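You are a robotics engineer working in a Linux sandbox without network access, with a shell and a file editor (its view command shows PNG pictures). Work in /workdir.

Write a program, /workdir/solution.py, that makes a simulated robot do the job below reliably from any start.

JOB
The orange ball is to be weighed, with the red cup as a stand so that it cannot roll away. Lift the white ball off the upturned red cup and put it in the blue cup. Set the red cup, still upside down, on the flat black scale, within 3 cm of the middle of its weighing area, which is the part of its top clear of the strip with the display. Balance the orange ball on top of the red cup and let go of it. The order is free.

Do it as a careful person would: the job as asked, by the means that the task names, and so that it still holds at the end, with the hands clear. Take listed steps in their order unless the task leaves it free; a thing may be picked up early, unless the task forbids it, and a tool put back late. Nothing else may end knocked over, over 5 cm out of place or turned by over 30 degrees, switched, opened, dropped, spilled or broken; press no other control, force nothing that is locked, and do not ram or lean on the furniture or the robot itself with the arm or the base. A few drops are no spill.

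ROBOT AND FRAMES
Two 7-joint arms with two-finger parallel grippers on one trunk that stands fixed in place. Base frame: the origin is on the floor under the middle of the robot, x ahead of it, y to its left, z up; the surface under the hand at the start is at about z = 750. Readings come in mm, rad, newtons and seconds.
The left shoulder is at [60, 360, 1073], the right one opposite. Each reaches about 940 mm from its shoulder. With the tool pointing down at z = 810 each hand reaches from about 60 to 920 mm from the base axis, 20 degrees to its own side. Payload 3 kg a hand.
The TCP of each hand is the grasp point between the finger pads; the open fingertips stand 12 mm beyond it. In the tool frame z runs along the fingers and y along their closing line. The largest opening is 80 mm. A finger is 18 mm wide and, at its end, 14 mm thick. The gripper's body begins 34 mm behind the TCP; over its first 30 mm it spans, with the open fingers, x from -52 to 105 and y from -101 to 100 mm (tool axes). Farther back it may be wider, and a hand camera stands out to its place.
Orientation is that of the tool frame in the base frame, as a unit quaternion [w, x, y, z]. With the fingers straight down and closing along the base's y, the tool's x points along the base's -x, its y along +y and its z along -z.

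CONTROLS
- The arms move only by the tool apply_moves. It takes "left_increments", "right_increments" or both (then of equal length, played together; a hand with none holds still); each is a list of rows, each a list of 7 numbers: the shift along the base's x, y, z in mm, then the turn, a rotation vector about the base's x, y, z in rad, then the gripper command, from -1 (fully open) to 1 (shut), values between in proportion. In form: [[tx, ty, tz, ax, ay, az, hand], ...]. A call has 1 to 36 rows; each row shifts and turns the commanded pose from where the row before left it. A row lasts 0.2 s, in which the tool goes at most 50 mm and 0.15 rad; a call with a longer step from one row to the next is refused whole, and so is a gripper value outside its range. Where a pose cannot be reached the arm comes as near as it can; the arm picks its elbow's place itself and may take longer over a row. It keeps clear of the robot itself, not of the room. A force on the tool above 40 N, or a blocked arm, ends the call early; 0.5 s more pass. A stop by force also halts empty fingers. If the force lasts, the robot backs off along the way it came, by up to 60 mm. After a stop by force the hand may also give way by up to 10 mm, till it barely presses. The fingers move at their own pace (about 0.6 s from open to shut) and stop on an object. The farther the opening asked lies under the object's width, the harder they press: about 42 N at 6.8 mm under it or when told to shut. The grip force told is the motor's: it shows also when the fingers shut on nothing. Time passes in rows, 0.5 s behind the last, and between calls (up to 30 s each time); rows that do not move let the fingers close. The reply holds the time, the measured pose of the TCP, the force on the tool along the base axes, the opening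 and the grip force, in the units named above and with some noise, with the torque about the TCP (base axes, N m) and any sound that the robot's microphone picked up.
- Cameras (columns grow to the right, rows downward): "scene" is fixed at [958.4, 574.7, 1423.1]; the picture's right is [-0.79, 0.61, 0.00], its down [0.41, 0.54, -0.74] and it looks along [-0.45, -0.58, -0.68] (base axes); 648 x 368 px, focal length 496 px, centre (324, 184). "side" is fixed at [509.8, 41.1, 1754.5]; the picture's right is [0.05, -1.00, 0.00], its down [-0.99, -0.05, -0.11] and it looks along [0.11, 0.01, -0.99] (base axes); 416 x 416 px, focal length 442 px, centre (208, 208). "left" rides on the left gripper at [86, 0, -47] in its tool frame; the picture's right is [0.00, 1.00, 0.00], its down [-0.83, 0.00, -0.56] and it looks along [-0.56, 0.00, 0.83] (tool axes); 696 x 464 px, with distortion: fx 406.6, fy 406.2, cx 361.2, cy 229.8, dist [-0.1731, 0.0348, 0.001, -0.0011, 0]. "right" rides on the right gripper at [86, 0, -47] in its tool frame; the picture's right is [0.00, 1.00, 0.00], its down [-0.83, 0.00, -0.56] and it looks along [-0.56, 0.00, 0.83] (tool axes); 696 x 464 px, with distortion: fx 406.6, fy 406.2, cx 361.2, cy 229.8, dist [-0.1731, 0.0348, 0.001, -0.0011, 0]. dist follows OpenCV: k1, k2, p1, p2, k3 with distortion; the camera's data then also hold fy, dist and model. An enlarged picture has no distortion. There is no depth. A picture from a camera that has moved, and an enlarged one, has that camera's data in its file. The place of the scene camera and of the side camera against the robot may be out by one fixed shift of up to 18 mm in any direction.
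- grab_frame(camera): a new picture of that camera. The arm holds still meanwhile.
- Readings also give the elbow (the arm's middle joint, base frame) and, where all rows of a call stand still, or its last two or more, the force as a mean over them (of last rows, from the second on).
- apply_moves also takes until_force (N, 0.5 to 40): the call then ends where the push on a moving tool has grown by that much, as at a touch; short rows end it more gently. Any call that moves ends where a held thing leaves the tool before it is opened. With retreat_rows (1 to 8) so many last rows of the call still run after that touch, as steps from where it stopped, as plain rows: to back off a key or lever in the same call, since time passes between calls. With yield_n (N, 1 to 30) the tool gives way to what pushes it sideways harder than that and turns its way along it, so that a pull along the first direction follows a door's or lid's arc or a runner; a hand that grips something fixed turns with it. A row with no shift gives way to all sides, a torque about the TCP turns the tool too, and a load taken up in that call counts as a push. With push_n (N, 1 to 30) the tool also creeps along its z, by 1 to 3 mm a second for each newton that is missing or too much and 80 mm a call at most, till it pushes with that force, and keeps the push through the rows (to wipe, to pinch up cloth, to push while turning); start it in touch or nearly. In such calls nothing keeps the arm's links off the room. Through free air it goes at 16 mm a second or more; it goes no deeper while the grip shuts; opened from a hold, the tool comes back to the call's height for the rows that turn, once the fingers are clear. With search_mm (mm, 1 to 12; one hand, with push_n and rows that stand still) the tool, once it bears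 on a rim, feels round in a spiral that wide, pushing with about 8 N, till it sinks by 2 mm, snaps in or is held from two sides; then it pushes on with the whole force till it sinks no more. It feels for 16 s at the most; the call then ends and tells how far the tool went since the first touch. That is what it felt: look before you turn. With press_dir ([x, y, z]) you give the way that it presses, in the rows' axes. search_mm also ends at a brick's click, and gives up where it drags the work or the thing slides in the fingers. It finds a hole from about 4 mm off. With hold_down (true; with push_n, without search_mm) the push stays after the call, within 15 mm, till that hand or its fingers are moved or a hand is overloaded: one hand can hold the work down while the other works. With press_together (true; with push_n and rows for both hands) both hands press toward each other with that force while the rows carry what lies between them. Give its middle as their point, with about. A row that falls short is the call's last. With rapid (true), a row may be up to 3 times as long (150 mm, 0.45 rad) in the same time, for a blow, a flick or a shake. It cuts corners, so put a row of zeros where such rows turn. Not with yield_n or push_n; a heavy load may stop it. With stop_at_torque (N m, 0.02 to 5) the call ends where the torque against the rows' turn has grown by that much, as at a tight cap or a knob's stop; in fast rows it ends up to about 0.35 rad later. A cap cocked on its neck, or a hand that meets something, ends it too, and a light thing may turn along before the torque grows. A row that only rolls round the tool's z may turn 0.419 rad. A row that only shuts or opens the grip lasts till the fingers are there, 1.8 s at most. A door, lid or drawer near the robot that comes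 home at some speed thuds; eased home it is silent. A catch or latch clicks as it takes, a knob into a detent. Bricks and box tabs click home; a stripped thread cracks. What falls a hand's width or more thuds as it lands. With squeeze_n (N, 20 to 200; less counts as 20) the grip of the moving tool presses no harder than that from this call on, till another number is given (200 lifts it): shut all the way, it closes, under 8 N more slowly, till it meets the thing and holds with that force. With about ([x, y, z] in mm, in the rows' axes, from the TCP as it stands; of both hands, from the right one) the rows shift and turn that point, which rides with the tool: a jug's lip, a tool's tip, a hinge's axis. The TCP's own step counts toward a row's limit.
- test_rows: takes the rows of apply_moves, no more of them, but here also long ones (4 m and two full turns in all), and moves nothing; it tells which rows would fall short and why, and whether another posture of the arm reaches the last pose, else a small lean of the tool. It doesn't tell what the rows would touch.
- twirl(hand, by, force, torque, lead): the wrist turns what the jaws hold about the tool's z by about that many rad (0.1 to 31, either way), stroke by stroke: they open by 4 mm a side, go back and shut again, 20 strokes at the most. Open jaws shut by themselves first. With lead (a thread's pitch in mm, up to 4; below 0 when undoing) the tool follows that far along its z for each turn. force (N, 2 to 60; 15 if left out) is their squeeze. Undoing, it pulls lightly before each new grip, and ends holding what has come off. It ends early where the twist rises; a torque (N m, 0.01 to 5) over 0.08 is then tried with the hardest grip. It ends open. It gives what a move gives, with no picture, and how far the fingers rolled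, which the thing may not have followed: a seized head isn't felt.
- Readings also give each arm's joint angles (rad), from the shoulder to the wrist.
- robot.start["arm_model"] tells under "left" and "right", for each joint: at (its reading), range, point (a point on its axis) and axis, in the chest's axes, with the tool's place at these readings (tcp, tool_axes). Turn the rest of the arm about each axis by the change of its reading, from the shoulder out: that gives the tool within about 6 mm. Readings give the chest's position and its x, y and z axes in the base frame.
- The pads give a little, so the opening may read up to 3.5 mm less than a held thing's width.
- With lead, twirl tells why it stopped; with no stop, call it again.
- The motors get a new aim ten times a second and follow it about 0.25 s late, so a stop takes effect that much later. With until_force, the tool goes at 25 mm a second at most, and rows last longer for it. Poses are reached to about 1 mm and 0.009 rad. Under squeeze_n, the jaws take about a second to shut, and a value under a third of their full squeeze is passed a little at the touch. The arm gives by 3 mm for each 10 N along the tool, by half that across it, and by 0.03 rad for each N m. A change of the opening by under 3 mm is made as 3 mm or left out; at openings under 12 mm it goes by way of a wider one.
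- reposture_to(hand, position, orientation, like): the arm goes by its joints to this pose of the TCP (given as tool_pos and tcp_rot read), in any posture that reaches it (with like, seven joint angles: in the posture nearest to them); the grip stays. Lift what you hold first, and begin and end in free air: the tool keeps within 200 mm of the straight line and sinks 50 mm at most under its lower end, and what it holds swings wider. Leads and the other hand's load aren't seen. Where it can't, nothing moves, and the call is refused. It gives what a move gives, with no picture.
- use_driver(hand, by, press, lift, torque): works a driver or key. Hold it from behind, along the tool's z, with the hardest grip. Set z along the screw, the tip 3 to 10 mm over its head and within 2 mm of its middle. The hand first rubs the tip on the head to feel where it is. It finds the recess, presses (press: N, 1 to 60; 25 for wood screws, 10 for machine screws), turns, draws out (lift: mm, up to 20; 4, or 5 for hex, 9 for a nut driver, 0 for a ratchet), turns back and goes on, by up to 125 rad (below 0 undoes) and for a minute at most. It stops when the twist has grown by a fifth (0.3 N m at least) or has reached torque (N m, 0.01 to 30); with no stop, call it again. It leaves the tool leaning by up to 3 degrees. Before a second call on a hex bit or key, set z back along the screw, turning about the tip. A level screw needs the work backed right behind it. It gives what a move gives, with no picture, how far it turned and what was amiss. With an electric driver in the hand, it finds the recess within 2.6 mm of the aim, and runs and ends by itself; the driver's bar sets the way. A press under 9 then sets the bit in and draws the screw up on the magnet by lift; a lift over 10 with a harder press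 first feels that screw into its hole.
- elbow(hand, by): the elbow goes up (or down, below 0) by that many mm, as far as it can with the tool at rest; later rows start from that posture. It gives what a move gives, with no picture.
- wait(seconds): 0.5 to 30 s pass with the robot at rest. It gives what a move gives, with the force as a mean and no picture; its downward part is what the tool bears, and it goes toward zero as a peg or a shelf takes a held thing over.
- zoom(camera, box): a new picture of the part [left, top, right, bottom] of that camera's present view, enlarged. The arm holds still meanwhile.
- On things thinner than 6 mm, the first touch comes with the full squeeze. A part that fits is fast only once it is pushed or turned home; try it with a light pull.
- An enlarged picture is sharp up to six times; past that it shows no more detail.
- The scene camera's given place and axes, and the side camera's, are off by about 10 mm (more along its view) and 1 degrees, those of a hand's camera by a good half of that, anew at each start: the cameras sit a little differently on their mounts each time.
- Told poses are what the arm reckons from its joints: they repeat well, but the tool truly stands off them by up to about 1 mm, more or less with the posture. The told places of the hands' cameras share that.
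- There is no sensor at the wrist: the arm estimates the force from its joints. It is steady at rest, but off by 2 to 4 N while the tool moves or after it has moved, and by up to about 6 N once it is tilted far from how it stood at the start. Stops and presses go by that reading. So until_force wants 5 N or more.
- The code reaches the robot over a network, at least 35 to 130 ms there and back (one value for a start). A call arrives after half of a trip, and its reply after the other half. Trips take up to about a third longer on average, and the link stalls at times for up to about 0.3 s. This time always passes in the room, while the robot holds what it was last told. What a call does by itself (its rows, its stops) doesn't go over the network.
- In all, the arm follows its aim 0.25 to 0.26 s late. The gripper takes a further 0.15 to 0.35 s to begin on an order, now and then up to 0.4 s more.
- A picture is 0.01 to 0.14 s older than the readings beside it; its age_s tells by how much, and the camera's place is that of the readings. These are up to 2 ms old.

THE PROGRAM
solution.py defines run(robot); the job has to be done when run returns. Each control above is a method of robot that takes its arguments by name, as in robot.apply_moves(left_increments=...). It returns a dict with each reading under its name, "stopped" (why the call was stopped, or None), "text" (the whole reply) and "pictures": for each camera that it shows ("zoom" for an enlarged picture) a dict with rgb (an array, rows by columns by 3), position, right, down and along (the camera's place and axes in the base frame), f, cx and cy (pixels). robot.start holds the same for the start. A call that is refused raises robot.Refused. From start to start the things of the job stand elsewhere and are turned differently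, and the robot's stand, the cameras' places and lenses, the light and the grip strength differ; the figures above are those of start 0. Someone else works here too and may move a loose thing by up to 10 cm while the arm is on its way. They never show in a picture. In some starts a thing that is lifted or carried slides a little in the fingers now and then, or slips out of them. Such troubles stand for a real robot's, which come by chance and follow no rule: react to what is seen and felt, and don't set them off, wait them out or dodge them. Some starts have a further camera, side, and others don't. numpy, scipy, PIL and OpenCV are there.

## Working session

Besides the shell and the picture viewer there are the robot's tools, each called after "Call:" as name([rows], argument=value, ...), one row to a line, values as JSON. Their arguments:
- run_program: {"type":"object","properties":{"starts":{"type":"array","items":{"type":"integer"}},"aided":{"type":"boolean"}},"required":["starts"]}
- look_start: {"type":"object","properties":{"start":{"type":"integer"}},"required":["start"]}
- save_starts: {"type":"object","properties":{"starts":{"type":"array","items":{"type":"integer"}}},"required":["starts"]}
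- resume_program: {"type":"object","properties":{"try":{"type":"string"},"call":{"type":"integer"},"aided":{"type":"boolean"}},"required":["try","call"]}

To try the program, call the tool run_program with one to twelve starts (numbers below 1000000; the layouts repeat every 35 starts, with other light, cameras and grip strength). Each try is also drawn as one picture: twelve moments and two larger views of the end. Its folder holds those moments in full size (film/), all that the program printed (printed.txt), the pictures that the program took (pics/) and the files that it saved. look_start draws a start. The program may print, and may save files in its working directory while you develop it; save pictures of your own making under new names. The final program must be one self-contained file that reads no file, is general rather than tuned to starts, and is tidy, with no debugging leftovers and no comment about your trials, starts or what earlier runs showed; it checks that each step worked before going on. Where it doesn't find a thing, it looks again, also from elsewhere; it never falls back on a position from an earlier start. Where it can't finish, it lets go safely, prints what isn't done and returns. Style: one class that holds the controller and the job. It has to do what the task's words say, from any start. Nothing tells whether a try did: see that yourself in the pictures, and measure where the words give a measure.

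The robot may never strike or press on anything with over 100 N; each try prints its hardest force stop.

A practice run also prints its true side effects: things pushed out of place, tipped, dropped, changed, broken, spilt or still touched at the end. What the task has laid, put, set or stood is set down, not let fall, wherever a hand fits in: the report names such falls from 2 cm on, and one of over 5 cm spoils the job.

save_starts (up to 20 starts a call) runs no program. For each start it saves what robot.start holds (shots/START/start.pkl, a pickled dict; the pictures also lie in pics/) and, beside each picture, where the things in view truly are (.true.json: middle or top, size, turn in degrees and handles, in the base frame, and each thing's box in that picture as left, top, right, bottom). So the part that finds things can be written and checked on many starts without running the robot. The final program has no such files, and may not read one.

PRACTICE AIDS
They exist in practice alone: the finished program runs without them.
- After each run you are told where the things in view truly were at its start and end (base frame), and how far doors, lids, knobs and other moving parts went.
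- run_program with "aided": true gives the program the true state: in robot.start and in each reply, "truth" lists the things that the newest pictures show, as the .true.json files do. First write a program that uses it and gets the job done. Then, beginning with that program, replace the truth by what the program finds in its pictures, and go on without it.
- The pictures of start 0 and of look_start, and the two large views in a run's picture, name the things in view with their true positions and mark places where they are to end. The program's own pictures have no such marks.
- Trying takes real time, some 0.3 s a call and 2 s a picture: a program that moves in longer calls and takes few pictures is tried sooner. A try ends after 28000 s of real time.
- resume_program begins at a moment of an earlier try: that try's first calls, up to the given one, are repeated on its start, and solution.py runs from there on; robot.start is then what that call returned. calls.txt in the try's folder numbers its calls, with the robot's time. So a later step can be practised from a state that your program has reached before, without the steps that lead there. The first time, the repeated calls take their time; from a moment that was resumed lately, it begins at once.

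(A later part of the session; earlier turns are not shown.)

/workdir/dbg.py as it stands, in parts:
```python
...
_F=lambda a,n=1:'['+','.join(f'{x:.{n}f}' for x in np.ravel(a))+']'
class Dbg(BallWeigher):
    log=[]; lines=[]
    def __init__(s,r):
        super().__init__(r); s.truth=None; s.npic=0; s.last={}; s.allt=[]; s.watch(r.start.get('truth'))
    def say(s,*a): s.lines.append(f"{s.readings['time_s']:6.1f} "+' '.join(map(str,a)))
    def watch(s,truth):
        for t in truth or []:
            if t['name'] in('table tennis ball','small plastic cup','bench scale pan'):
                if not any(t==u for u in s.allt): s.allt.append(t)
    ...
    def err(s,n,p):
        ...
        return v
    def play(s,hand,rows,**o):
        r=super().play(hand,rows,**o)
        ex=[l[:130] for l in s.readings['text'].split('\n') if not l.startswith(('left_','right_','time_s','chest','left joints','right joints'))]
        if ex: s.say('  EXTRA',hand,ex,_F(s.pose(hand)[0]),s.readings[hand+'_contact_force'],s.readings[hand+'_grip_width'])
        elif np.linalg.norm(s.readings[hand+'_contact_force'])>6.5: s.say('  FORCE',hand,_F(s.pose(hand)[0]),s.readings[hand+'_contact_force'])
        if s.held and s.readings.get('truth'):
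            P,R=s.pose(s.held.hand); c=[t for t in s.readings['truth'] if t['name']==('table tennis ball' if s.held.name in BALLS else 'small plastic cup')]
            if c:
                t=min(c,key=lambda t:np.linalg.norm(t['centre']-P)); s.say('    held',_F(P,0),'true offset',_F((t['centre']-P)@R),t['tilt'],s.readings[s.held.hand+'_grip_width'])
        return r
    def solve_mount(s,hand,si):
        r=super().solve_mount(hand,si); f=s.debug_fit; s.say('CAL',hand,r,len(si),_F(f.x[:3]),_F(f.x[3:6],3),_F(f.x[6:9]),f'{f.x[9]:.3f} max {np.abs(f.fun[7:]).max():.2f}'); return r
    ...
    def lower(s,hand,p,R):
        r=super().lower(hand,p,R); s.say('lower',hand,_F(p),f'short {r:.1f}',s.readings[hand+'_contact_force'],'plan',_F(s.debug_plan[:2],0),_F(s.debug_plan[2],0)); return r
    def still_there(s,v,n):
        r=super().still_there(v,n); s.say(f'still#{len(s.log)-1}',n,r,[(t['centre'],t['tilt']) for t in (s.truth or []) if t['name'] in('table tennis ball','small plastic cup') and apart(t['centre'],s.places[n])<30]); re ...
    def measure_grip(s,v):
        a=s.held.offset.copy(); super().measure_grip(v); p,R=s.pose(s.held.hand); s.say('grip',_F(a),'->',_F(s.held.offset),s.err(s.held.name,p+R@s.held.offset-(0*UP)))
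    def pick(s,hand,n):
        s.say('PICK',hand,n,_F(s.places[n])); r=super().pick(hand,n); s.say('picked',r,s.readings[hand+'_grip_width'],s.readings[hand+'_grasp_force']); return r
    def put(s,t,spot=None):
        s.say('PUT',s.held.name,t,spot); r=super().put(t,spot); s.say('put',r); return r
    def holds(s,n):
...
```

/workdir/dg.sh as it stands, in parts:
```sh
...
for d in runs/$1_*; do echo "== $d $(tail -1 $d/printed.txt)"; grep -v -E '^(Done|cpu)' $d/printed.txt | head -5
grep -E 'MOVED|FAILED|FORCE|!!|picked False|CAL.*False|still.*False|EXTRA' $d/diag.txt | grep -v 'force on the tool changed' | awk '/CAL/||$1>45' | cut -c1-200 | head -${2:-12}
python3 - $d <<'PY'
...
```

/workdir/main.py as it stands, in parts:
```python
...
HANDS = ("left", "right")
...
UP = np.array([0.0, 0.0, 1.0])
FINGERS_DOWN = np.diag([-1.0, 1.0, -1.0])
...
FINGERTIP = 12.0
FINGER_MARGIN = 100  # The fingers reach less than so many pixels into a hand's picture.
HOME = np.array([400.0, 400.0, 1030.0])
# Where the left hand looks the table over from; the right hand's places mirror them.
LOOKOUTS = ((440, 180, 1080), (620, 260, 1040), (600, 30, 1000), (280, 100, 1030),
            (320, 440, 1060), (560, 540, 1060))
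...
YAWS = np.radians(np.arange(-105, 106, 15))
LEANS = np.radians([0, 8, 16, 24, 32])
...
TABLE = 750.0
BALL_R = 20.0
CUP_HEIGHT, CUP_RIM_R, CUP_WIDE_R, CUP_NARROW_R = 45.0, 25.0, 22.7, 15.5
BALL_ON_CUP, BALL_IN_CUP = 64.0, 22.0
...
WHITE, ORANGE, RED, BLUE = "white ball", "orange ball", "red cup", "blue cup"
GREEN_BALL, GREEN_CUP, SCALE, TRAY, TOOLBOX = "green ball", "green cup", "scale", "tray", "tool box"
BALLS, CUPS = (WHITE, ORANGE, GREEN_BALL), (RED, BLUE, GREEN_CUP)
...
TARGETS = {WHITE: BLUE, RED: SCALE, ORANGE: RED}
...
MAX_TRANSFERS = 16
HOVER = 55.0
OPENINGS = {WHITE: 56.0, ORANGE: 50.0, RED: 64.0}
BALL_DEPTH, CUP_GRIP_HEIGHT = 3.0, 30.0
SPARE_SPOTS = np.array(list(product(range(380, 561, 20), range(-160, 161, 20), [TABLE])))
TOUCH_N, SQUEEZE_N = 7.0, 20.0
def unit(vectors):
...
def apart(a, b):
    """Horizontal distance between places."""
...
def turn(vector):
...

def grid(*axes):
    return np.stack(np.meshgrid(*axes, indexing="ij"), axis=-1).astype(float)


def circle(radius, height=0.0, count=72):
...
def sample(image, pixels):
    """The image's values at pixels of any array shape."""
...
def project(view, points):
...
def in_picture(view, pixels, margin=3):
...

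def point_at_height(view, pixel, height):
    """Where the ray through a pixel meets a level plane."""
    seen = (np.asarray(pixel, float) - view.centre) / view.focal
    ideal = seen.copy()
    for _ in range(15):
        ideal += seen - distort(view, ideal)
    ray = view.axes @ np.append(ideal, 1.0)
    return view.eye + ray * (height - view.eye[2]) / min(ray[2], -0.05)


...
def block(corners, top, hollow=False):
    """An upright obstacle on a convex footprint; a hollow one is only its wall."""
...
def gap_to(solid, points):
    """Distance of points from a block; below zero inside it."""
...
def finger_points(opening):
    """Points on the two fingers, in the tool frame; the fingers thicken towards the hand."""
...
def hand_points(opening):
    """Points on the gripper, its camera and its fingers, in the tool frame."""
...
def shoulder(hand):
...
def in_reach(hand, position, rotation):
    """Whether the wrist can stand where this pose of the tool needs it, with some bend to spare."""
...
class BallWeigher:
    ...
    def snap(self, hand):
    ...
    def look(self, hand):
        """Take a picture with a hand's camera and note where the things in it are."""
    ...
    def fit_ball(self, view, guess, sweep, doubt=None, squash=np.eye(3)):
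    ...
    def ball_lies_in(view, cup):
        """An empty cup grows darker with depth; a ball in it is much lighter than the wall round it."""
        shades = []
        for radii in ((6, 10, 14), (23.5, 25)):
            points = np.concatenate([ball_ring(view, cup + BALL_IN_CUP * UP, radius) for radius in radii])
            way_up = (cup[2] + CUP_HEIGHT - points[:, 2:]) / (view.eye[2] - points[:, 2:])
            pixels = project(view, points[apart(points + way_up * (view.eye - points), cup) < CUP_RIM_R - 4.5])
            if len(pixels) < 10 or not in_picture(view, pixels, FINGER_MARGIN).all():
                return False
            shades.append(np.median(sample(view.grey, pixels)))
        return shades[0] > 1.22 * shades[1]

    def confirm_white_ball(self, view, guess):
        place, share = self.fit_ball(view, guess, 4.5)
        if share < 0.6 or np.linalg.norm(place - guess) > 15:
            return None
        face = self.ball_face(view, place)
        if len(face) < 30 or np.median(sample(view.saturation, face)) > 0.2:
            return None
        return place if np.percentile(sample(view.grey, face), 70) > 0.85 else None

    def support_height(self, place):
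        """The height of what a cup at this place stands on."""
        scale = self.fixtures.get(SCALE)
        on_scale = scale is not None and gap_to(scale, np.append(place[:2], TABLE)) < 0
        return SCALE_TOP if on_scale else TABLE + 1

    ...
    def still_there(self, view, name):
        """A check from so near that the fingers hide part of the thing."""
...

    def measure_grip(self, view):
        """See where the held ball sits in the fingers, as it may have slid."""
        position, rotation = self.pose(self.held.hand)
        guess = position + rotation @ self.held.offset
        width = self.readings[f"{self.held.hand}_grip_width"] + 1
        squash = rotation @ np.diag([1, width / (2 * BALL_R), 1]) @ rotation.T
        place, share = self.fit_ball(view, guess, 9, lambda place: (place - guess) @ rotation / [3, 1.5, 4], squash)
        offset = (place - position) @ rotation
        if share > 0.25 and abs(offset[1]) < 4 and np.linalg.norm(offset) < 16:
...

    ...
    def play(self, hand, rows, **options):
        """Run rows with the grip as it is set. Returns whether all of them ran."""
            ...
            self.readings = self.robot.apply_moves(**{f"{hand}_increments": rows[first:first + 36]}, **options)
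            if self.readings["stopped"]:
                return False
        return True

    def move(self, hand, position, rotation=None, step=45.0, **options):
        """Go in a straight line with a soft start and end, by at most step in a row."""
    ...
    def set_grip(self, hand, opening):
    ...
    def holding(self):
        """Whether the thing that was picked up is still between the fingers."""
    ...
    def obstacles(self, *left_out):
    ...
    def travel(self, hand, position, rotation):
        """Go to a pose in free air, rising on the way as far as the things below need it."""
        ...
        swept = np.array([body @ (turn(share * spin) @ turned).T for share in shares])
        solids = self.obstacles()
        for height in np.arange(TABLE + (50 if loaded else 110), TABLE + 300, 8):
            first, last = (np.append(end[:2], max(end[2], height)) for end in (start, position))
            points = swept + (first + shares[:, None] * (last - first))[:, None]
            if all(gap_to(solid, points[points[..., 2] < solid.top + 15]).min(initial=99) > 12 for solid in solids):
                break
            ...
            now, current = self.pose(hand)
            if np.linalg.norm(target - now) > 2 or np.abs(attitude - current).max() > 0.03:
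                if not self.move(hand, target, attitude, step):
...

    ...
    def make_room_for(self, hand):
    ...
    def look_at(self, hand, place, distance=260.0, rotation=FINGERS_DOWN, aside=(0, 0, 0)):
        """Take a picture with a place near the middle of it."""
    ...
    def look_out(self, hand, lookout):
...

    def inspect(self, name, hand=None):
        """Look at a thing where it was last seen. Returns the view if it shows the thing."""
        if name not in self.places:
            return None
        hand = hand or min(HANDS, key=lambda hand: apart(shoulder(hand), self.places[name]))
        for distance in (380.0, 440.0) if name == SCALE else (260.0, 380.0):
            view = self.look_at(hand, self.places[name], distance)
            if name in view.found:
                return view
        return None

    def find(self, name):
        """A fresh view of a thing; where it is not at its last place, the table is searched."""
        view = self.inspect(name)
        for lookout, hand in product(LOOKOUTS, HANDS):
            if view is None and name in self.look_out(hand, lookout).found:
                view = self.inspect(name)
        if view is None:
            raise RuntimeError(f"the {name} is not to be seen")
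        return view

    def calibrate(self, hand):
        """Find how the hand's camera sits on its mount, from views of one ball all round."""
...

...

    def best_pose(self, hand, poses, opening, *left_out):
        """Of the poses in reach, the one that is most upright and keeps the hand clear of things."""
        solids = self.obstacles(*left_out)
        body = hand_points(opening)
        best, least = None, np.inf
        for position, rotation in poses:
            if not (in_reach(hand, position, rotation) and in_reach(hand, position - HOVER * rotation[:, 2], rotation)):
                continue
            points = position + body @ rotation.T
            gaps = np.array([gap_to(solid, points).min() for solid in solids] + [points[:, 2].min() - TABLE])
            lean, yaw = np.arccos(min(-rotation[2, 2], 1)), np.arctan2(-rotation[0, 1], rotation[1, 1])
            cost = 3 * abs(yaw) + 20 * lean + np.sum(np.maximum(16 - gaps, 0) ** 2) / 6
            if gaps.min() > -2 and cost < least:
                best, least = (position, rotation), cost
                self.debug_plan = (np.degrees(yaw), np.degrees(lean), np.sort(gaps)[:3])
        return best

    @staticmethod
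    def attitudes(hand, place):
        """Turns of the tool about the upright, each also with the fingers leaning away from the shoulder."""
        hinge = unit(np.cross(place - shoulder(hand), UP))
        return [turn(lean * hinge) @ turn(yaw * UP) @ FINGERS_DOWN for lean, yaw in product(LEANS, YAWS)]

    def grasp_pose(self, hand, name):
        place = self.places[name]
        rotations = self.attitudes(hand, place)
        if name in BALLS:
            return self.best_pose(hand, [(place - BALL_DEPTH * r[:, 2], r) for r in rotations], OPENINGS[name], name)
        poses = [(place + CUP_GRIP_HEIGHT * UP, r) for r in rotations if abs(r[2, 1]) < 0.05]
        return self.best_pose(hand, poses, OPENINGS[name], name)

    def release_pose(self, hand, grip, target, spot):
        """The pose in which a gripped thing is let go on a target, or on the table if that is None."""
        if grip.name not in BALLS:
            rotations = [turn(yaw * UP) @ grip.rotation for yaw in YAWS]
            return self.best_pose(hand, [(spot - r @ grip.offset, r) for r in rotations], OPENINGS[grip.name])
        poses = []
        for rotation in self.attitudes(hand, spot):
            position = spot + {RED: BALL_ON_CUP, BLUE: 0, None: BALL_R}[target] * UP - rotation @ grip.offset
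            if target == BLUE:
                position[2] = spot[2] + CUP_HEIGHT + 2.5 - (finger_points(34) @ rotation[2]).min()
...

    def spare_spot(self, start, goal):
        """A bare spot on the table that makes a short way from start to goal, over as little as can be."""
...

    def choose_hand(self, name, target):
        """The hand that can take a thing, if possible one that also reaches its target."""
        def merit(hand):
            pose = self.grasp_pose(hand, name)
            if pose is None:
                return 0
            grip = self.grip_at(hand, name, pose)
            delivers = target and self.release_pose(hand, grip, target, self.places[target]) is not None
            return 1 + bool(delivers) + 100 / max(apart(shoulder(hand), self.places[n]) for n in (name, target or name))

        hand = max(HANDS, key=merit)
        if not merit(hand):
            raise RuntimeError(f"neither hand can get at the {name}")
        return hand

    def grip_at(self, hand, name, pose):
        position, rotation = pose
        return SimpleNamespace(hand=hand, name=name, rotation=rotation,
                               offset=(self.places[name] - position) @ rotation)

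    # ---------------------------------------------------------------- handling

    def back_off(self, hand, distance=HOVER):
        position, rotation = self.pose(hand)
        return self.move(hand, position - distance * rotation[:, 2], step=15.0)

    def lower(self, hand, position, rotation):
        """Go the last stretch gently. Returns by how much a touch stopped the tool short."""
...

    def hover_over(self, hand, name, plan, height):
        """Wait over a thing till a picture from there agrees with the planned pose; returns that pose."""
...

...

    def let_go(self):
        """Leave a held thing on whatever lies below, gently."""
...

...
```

```bash
cd /workdir && cp main.py main_v1.py && python3 - <<'EOF'
s=open('main.py').read()
def rep(a,b,n=1):
    global s
    assert s.count(a)==n,(s.count(a),a)
    s=s.replace(a,b)
def between(a,b,new):
    global s
    i=s.index(a); j=s.index(b,i) if b else len(s)
    s=s[:i]+new+s[j:]
rep('''FINGER_MARGIN = 100  # The fingers reach less than so many pixels into a hand's picture.
''','')
rep('''BALL_DEPTH, CUP_GRIP_HEIGHT = 3.0, 30.0
''','''# How far above a thing's place the TCP takes it.
GRIP_HEIGHTS = {WHITE: 2.0, ORANGE: -2.0, RED: 26.0}
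RELAY_COST = 8.0
''')
rep('''def point_at_height(''','''def above_fingers(view, pixels):
    """Whether pixels lie in the part of a hand's picture that its fingers never hide."""
    return in_picture(view, pixels) & (pixels[..., 1] < view.centre[1] + 0.2 * view.focal[1])


def point_at_height(''')
rep("not in_picture(view, pixels, FINGER_MARGIN).all()","not above_fingers(view, pixels).all()")
rep('''    def support_height(self, place):
''','''    def search_white_ball(self, view):
        """Try the ball-sized patches that are lightest against what lies round them."""
        cells = grid(np.arange(100, 1100, 3), np.arange(-800, 800, 3), [TABLE + 30])[:, :, 0]
        pixels = project(view, cells)
        flat = sample(view.image[..., 1], pixels)
        lightness = (cv2.GaussianBlur(flat, (0, 0), 3) - cv2.GaussianBlur(flat, (0, 0), 7)) * in_picture(view, pixels)
        peaks = (lightness == cv2.dilate(lightness, np.ones((15, 15)))) & (lightness > 0.02)
        for pixel in pixels[peaks][np.argsort(-lightness[peaks])[:12]]:
            guess = point_at_height(view, pixel, TABLE + 30)
            guess = point_at_height(view, pixel, self.support_height(guess) + BALL_R)
            place = self.confirm_white_ball(view, guess, 12)
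            if place is not None:
                return place
        return None

    def shows(self, view, name):
        """Whether a view shows a thing. No colour gives the white ball away, so it is searched for."""
        if name == WHITE and name not in view.found:
            place = self.search_white_ball(view)
            if place is not None:
                view.found[name] = self.places[name] = place
        return name in view.found

    def support_height(self, place):
''')
rep('''    def confirm_white_ball(self, view, guess):
        place, share = self.fit_ball(view, guess, 4.5)
        if share < 0.6 or np.linalg.norm(place - guess) > 15:
''','''    def confirm_white_ball(self, view, guess, sweep=4.5):
        place, share = self.fit_ball(view, guess, sweep)
        if share < 0.6 or np.linalg.norm(place - guess) > sweep + 10:
''')
rep('''    def measure_grip(self, view):
''','''    def scale_below(self, view):
        """Whether all that is seen round the middle of the weighing area is as dark as the scale."""
        steps = np.arange(-48, 49, 4)
        pixels = project(view, self.places[SCALE] + grid(steps, steps, [0]).reshape(-1, 3))
        position, rotation = self.pose(self.held.hand)
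        cup = position + rotation @ self.held.offset
        load = project(view, np.concatenate([cup + circle(CUP_RIM_R + 4, z) for z in (-15, CUP_HEIGHT)]))
        seen = above_fingers(view, pixels) & (gap_to(block(load, np.inf), np.pad(pixels, ((0, 0), (0, 1)))) > 0)
        shades = sample(view.grey, pixels[seen])
        view.debug_below = (seen.sum(), np.percentile(shades, (50, 90, 97, 100)))
        return np.mean(shades > 0.6) < 0.03

    def measure_grip(self, view):
''')
rep('''            if self.readings["stopped"]:
                return False
''','''            if self.readings["stopped"]:
                self.readings = self.robot.wait(seconds=1.0)
                return False
''')
rep('''solid.top + 15]).min(initial=99) > 12 for solid in solids):''','''solid.top + 25]).min(initial=99) > margin for solid in solids):''')
rep('''        solids = self.obstacles()
        for height in''','''        solids = self.obstacles()
        margin = 20 if loaded else 12
        for height in''')
between('''    def inspect(self, name''','''    def calibrate(''','''    def inspect(self, name, hand=None):
        """Look at a thing where it was last seen. Returns the view if it shows the thing."""
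        if name not in self.places:
            return None
        hand = hand or min(HANDS, key=lambda hand: apart(shoulder(hand), self.places[name]))
        for distance in (380.0, 440.0) if name == SCALE else (260.0, 380.0):
            view = self.look_at(hand, self.places[name], distance)
            if self.shows(view, name):
                return view
        return None

    def find(self, name):
        """A fresh view of a thing; where it is not at its last place, the table is searched."""
        view = self.inspect(name)
        for lookout, hand in product(LOOKOUTS, HANDS):
            if view is None and self.shows(self.look_out(hand, lookout), name):
                view = self.inspect(name)
        if view is None:
            raise RuntimeError(f"the {name} is not to be seen")
        return view

''')
between('''    def best_pose(''','''    def spare_spot(''','''    def best_pose(self, hand, poses, opening, *left_out):
        """Of the poses in reach, the one that is most upright and keeps the hand clear of things."""
        solids = self.obstacles(*left_out)
        body = hand_points(opening)
        _, present = self.pose(hand)
        choices = []
        for position, rotation in poses:
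            if not (in_reach(hand, position, rotation) and in_reach(hand, position - HOVER * rotation[:, 2], rotation)):
                continue
            points = position + body @ rotation.T
            gaps = np.array([gap_to(solid, points).min() for solid in solids] + [points[:, 2].min() - TABLE + 6])
            lean, yaw = np.arccos(min(-rotation[2, 2], 1)), np.arctan2(-rotation[0, 1], rotation[1, 1])
            cost = 3 * abs(yaw) + 20 * lean + np.sum(np.maximum(16 - gaps, 0) ** 2) / 6
            cost += apart(position, shoulder(hand)) / 200
            if gaps.min() > -2:
                choices.append(SimpleNamespace(position=position, rotation=rotation, cost=cost,
                                               debug=(np.degrees(yaw), np.degrees(lean), np.sort(gaps)[:3])))
        # The attitude that the hand has already is given up only for a clearly better one.
        return min(choices, default=None,
                   key=lambda pose: pose.cost * (0.6 if angle_between(pose.rotation, present) < 0.06 else 1))

    @staticmethod
    def attitudes(hand, place):
        """Turns of the tool about the upright, each also with the fingers leaning away from the shoulder."""
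        hinge = unit(np.cross(place - shoulder(hand), UP))
        return [turn(lean * hinge) @ turn(yaw * UP) @ FINGERS_DOWN for lean, yaw in product(LEANS, YAWS)]

    def grasp_pose(self, hand, name):
        position = self.places[name] + GRIP_HEIGHTS[name] * UP
        poses = [(position, rotation) for rotation in self.attitudes(hand, position)
                 if name in BALLS or abs(rotation[2, 1]) < 0.05]
        return self.best_pose(hand, poses, OPENINGS[name], name)

    def release_pose(self, grip, target, spot):
        """The pose in which a gripped thing is let go on a target, or on the table if that is None."""
        if grip.name not in BALLS:
            rotations = [turn(yaw * UP) @ grip.rotation for yaw in YAWS]
            return self.best_pose(grip.hand, [(spot - r @ grip.offset, r) for r in rotations], OPENINGS[RED])
        poses = []
        for rotation in self.attitudes(grip.hand, spot):
            position = spot + {RED: BALL_ON_CUP, BLUE: 0, None: BALL_R}[target] * UP - rotation @ grip.offset
            if target == BLUE:
                position[2] = spot[2] + CUP_HEIGHT + 2.5 - (finger_points(34) @ rotation[2]).min()
            poses.append((position, rotation))
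        return self.best_pose(grip.hand, poses, OPENINGS[grip.name], target)

''')
between('''    def choose_hand(''','''    # ---------------------------------------------------------------- handling''','''    def choose_hand(self, name, target):
        """The hand that best brings a thing all the way, unless the other takes it far more easily."""
        taking, bringing = {}, {}
        for hand in HANDS:
            grasp = self.grasp_pose(hand, name)
            if grasp is None:
                continue
            taking[hand] = grasp.cost
            grip = self.grip_at(hand, name, grasp.position, grasp.rotation)
            release = target and self.release_pose(grip, target, self.places[target])
            if release:
                bringing[hand] = grasp.cost + release.cost
        if not taking:
            raise RuntimeError(f"neither hand can get at the {name}")
        easiest = min(taking, key=taking.get)
        best = min(bringing, key=bringing.get, default=easiest)
        return best if taking[best] < taking[easiest] + RELAY_COST else easiest

    def grip_at(self, hand, name, position, rotation):
        """A thing in a hand: how the tool stood when it took it, and its place in the tool frame."""
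        return SimpleNamespace(hand=hand, name=name, rotation=rotation,
                               offset=(self.places[name] - position) @ rotation * [1, 0, 1])

''')
between('''    def hover_over(''','''    def let_go(''','''    def hover_over(self, hand, name, plan):
        """Wait over a thing till a picture from there agrees with the planned pose; returns that pose."""
        pose = plan()
        for _ in range(4):
            if pose is None or not self.travel(hand, pose.position - HOVER * pose.rotation[:, 2], pose.rotation):
                return None
            before = self.places.get(name)
            view = self.look(hand)
            if self.holding() and self.held.name in BALLS:
                self.measure_grip(view)
            if name == SCALE:
                unmoved = self.holding() and self.scale_below(view)
            else:
                unmoved = name is None or self.shows(view, name) and apart(view.found[name], before) < 12
            if not unmoved and self.inspect(name, hand) is None:
                return None
            aimed, pose = pose, plan()
            if unmoved and pose is not None and angle_between(pose.rotation, aimed.rotation) < 0.3:
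                return pose
        return None

    def pick(self, hand, name):
        """Take a thing and lift it. Returns whether it is held."""
        self.make_room_for(hand)
        self.set_grip(hand, OPENINGS[name])
        pose = self.hover_over(hand, name, lambda: self.grasp_pose(hand, name))
        if pose is None:
            return False
        self.move(hand, pose.position - (HOVER - 10) * pose.rotation[:, 2], pose.rotation, step=15.0)
        if self.lower(hand, pose.position, pose.rotation) < 4 and self.still_there(self.snap(hand), name):
            self.held = self.grip_at(hand, name, *self.pose(hand))
            self.set_grip(hand, 0.0)
            self.set_down.discard(name)
        if self.holding():
            self.move(hand, self.pose(hand)[0] + 30 * UP, step=10.0)
        else:
            self.set_grip(hand, OPENINGS[name])
            self.back_off(hand)
        return self.holding()

    def put(self, target, spot=None):
        """Set the held thing down on a target, or at a spot of the table. Returns whether it did."""
        grip, hand = self.held, self.held.hand

        def plan():
            return self.release_pose(grip, target, self.places.get(target, spot)) if self.holding() else None

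        pose = self.hover_over(hand, target, plan)
        if pose is None or not self.move(hand, pose.position + 30 * UP, pose.rotation, step=10.0):
            return False
        if grip.name in BALLS:
            landed = self.lower(hand, pose.position, pose.rotation) < 9
        else:
            landed = 3 < self.lower(hand, pose.position - 10 * UP, pose.rotation) < 36
        if landed and target in CUPS:
            landed = self.still_there(self.snap(hand), target)
        landed = self.holding() and landed
        if landed:
            position, rotation = self.pose(hand)
            self.places[grip.name] = position + rotation @ grip.offset
            self.held = None
            self.set_down.add(grip.name)
            self.set_grip(hand, 48.0 if grip.name in BALLS else 58.0)
        self.back_off(hand)
        return landed

    def put_aside(self, goal):
        """Set the held thing down on bare table on the way to a goal."""
        for _ in range(3):
            spot = self.spare_spot(self.pose(self.held.hand)[0], goal) if self.holding() else None
            if spot is not None and not self.put(None, spot) and self.holding():
                self.bare &= apart(SPARE_SPOTS, spot) > 30
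        if self.holding():
            raise RuntimeError(f"there is no room to set the {self.held.name} down")

    def transfer(self, name, target):
        """Bring a thing to its target, or as far as bare table that the other hand reaches."""
        self.find(name)
        if not self.pick(self.choose_hand(name, target), name):
            return
        for _ in range(2 if target else 0):
            if self.holding():
                self.put(target)
        self.put_aside(self.places[target or name])

    # ---------------------------------------------------------------- the job

    def on_red_cup(self, name):
        return name in self.places and np.linalg.norm(self.places[RED] + BALL_ON_CUP * UP - self.places[name]) < 25

    def cup_is_centred(self):
        return RED in self.set_down and apart(self.places[RED], self.places[SCALE]) < 20

    def holds(self, name):
        """Look at a thing's target and note whether its step is done."""
        view = self.find(TARGETS[name])
        if name == WHITE:
            done = self.ball_lies_in(view, view.found[BLUE])
        elif name == RED:
            if RED not in view.found:
                self.find(RED)
            done = self.cup_is_centred()
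        else:
            done = ORANGE in view.found and ORANGE in self.set_down and self.on_red_cup(ORANGE)
        self.done = self.done | {name} if done else self.done - {name}
        return done

    def next_transfer(self, name):
        """What to move, and where to, for a step that is not done."""
        if name == WHITE or name == ORANGE and self.cup_is_centred():
            return name, TARGETS[name]
        return (ORANGE, None) if self.on_red_cup(ORANGE) else (RED, SCALE)

    def work(self):
        """Repeat each step till it holds, and go over the steps till none has needed a hand."""
        transfers, settled = 0, False
        while not settled:
            settled = True
            for name in TARGETS:
                while not self.holds(name):
                    if transfers == MAX_TRANSFERS:
                        raise RuntimeError("too many attempts have failed")
                    self.transfer(*self.next_transfer(name))
                    transfers, settled = transfers + 1, False

''')
rep('''def grid(*axes):''','''def angle_between(a, b):
    return np.arccos(np.clip((np.sum(a * b) - 1) / 2, -1, 1))


def grid(*axes):''')
rep("np.abs(attitude - current).max() > 0.03","angle_between(attitude, current) > 0.03")
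open('main.py','w').write(s)

d=open('dbg.py').read()
d=d.replace("""'plan',_F(s.debug_plan[:2],0),_F(s.debug_plan[2],0)); return r""","""'plan',_F(s.debug_plan[:2],0),_F(s.debug_plan[2],0)); return r
    def hover_over(s,*a):
        r=super().hover_over(*a)
        if r: s.debug_plan=r.debug
        return r
    def scale_below(s,v):
        r=super().scale_below(v); s.say('below',r,v.debug_below[0],_F(v.debug_below[1],2)); return r
    def search_white_ball(s,v):
        r=super().search_white_ball(v); s.say('  SEARCH',None if r is None else s.err(WHITE,r)); return r""")
d=d.replace("""    def play(s,hand,rows,**o):
        r=super().play(hand,rows,**o)
""","""    def play(s,hand,rows,**o):
        if s.held and s.held.name==s.victim and s.opening[hand]==0 and np.any(rows) and 'until_force' not in o:
            if s.fuse<len(rows):
                k=s.fuse; s.victim=None; rows=list(rows)+[np.zeros(6)]*4
                part=[[*map(float,r),1.0 if i<k else -0.3] for i,r in enumerate(rows[:k+4])][-36:]
                s.robot.apply_moves(**{hand+'_increments':part})
                s.robot.apply_moves(**{hand+'_increments':[[0,0,0,0,0,0,1.0]]})
                s.readings=s.robot.wait(seconds=1.0); s.say('  INJECTED SLIP',s.held.name,_F(s.pose(hand)[0],0)); print('injected slip of',s.held.name,_F(s.pose(hand)[0],0)); return False
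            s.fuse-=len(rows)
        r=super().play(hand,rows,**o)
""")
d=d.replace("""s.watch(r.start.get('truth'))""","""s.watch(r.start.get('truth'))
        g=np.random.default_rng(int(r.start['pictures']['scene']['rgb'].sum())); s.victim=VICTIMS[g.integers(len(VICTIMS))]; s.fuse=int(g.integers(3,{RED:75,ORANGE:32}.get(s.victim,26)))""")
d=d.replace("class Dbg(","VICTIMS=[None]\nclass Dbg(")
open('dbg.py','w').write(d)
EOF
cat > mk.sh <<'EOF'
#!/bin/bash
# mk.sh [victims]
cat main.py dbg.py | sed "s/^VICTIMS=.*/VICTIMS=[${1:-None}]/" > solution.py; python3 -c "import solution"
EOF
chmod +x mk.sh; ./mk.sh "WHITE,RED,ORANGE"; sed -i 's/MOVED|FAILED/SEARCH|INJECT|below False|MOVED|FAILED/' dg.sh
```

```text
(no output)
```

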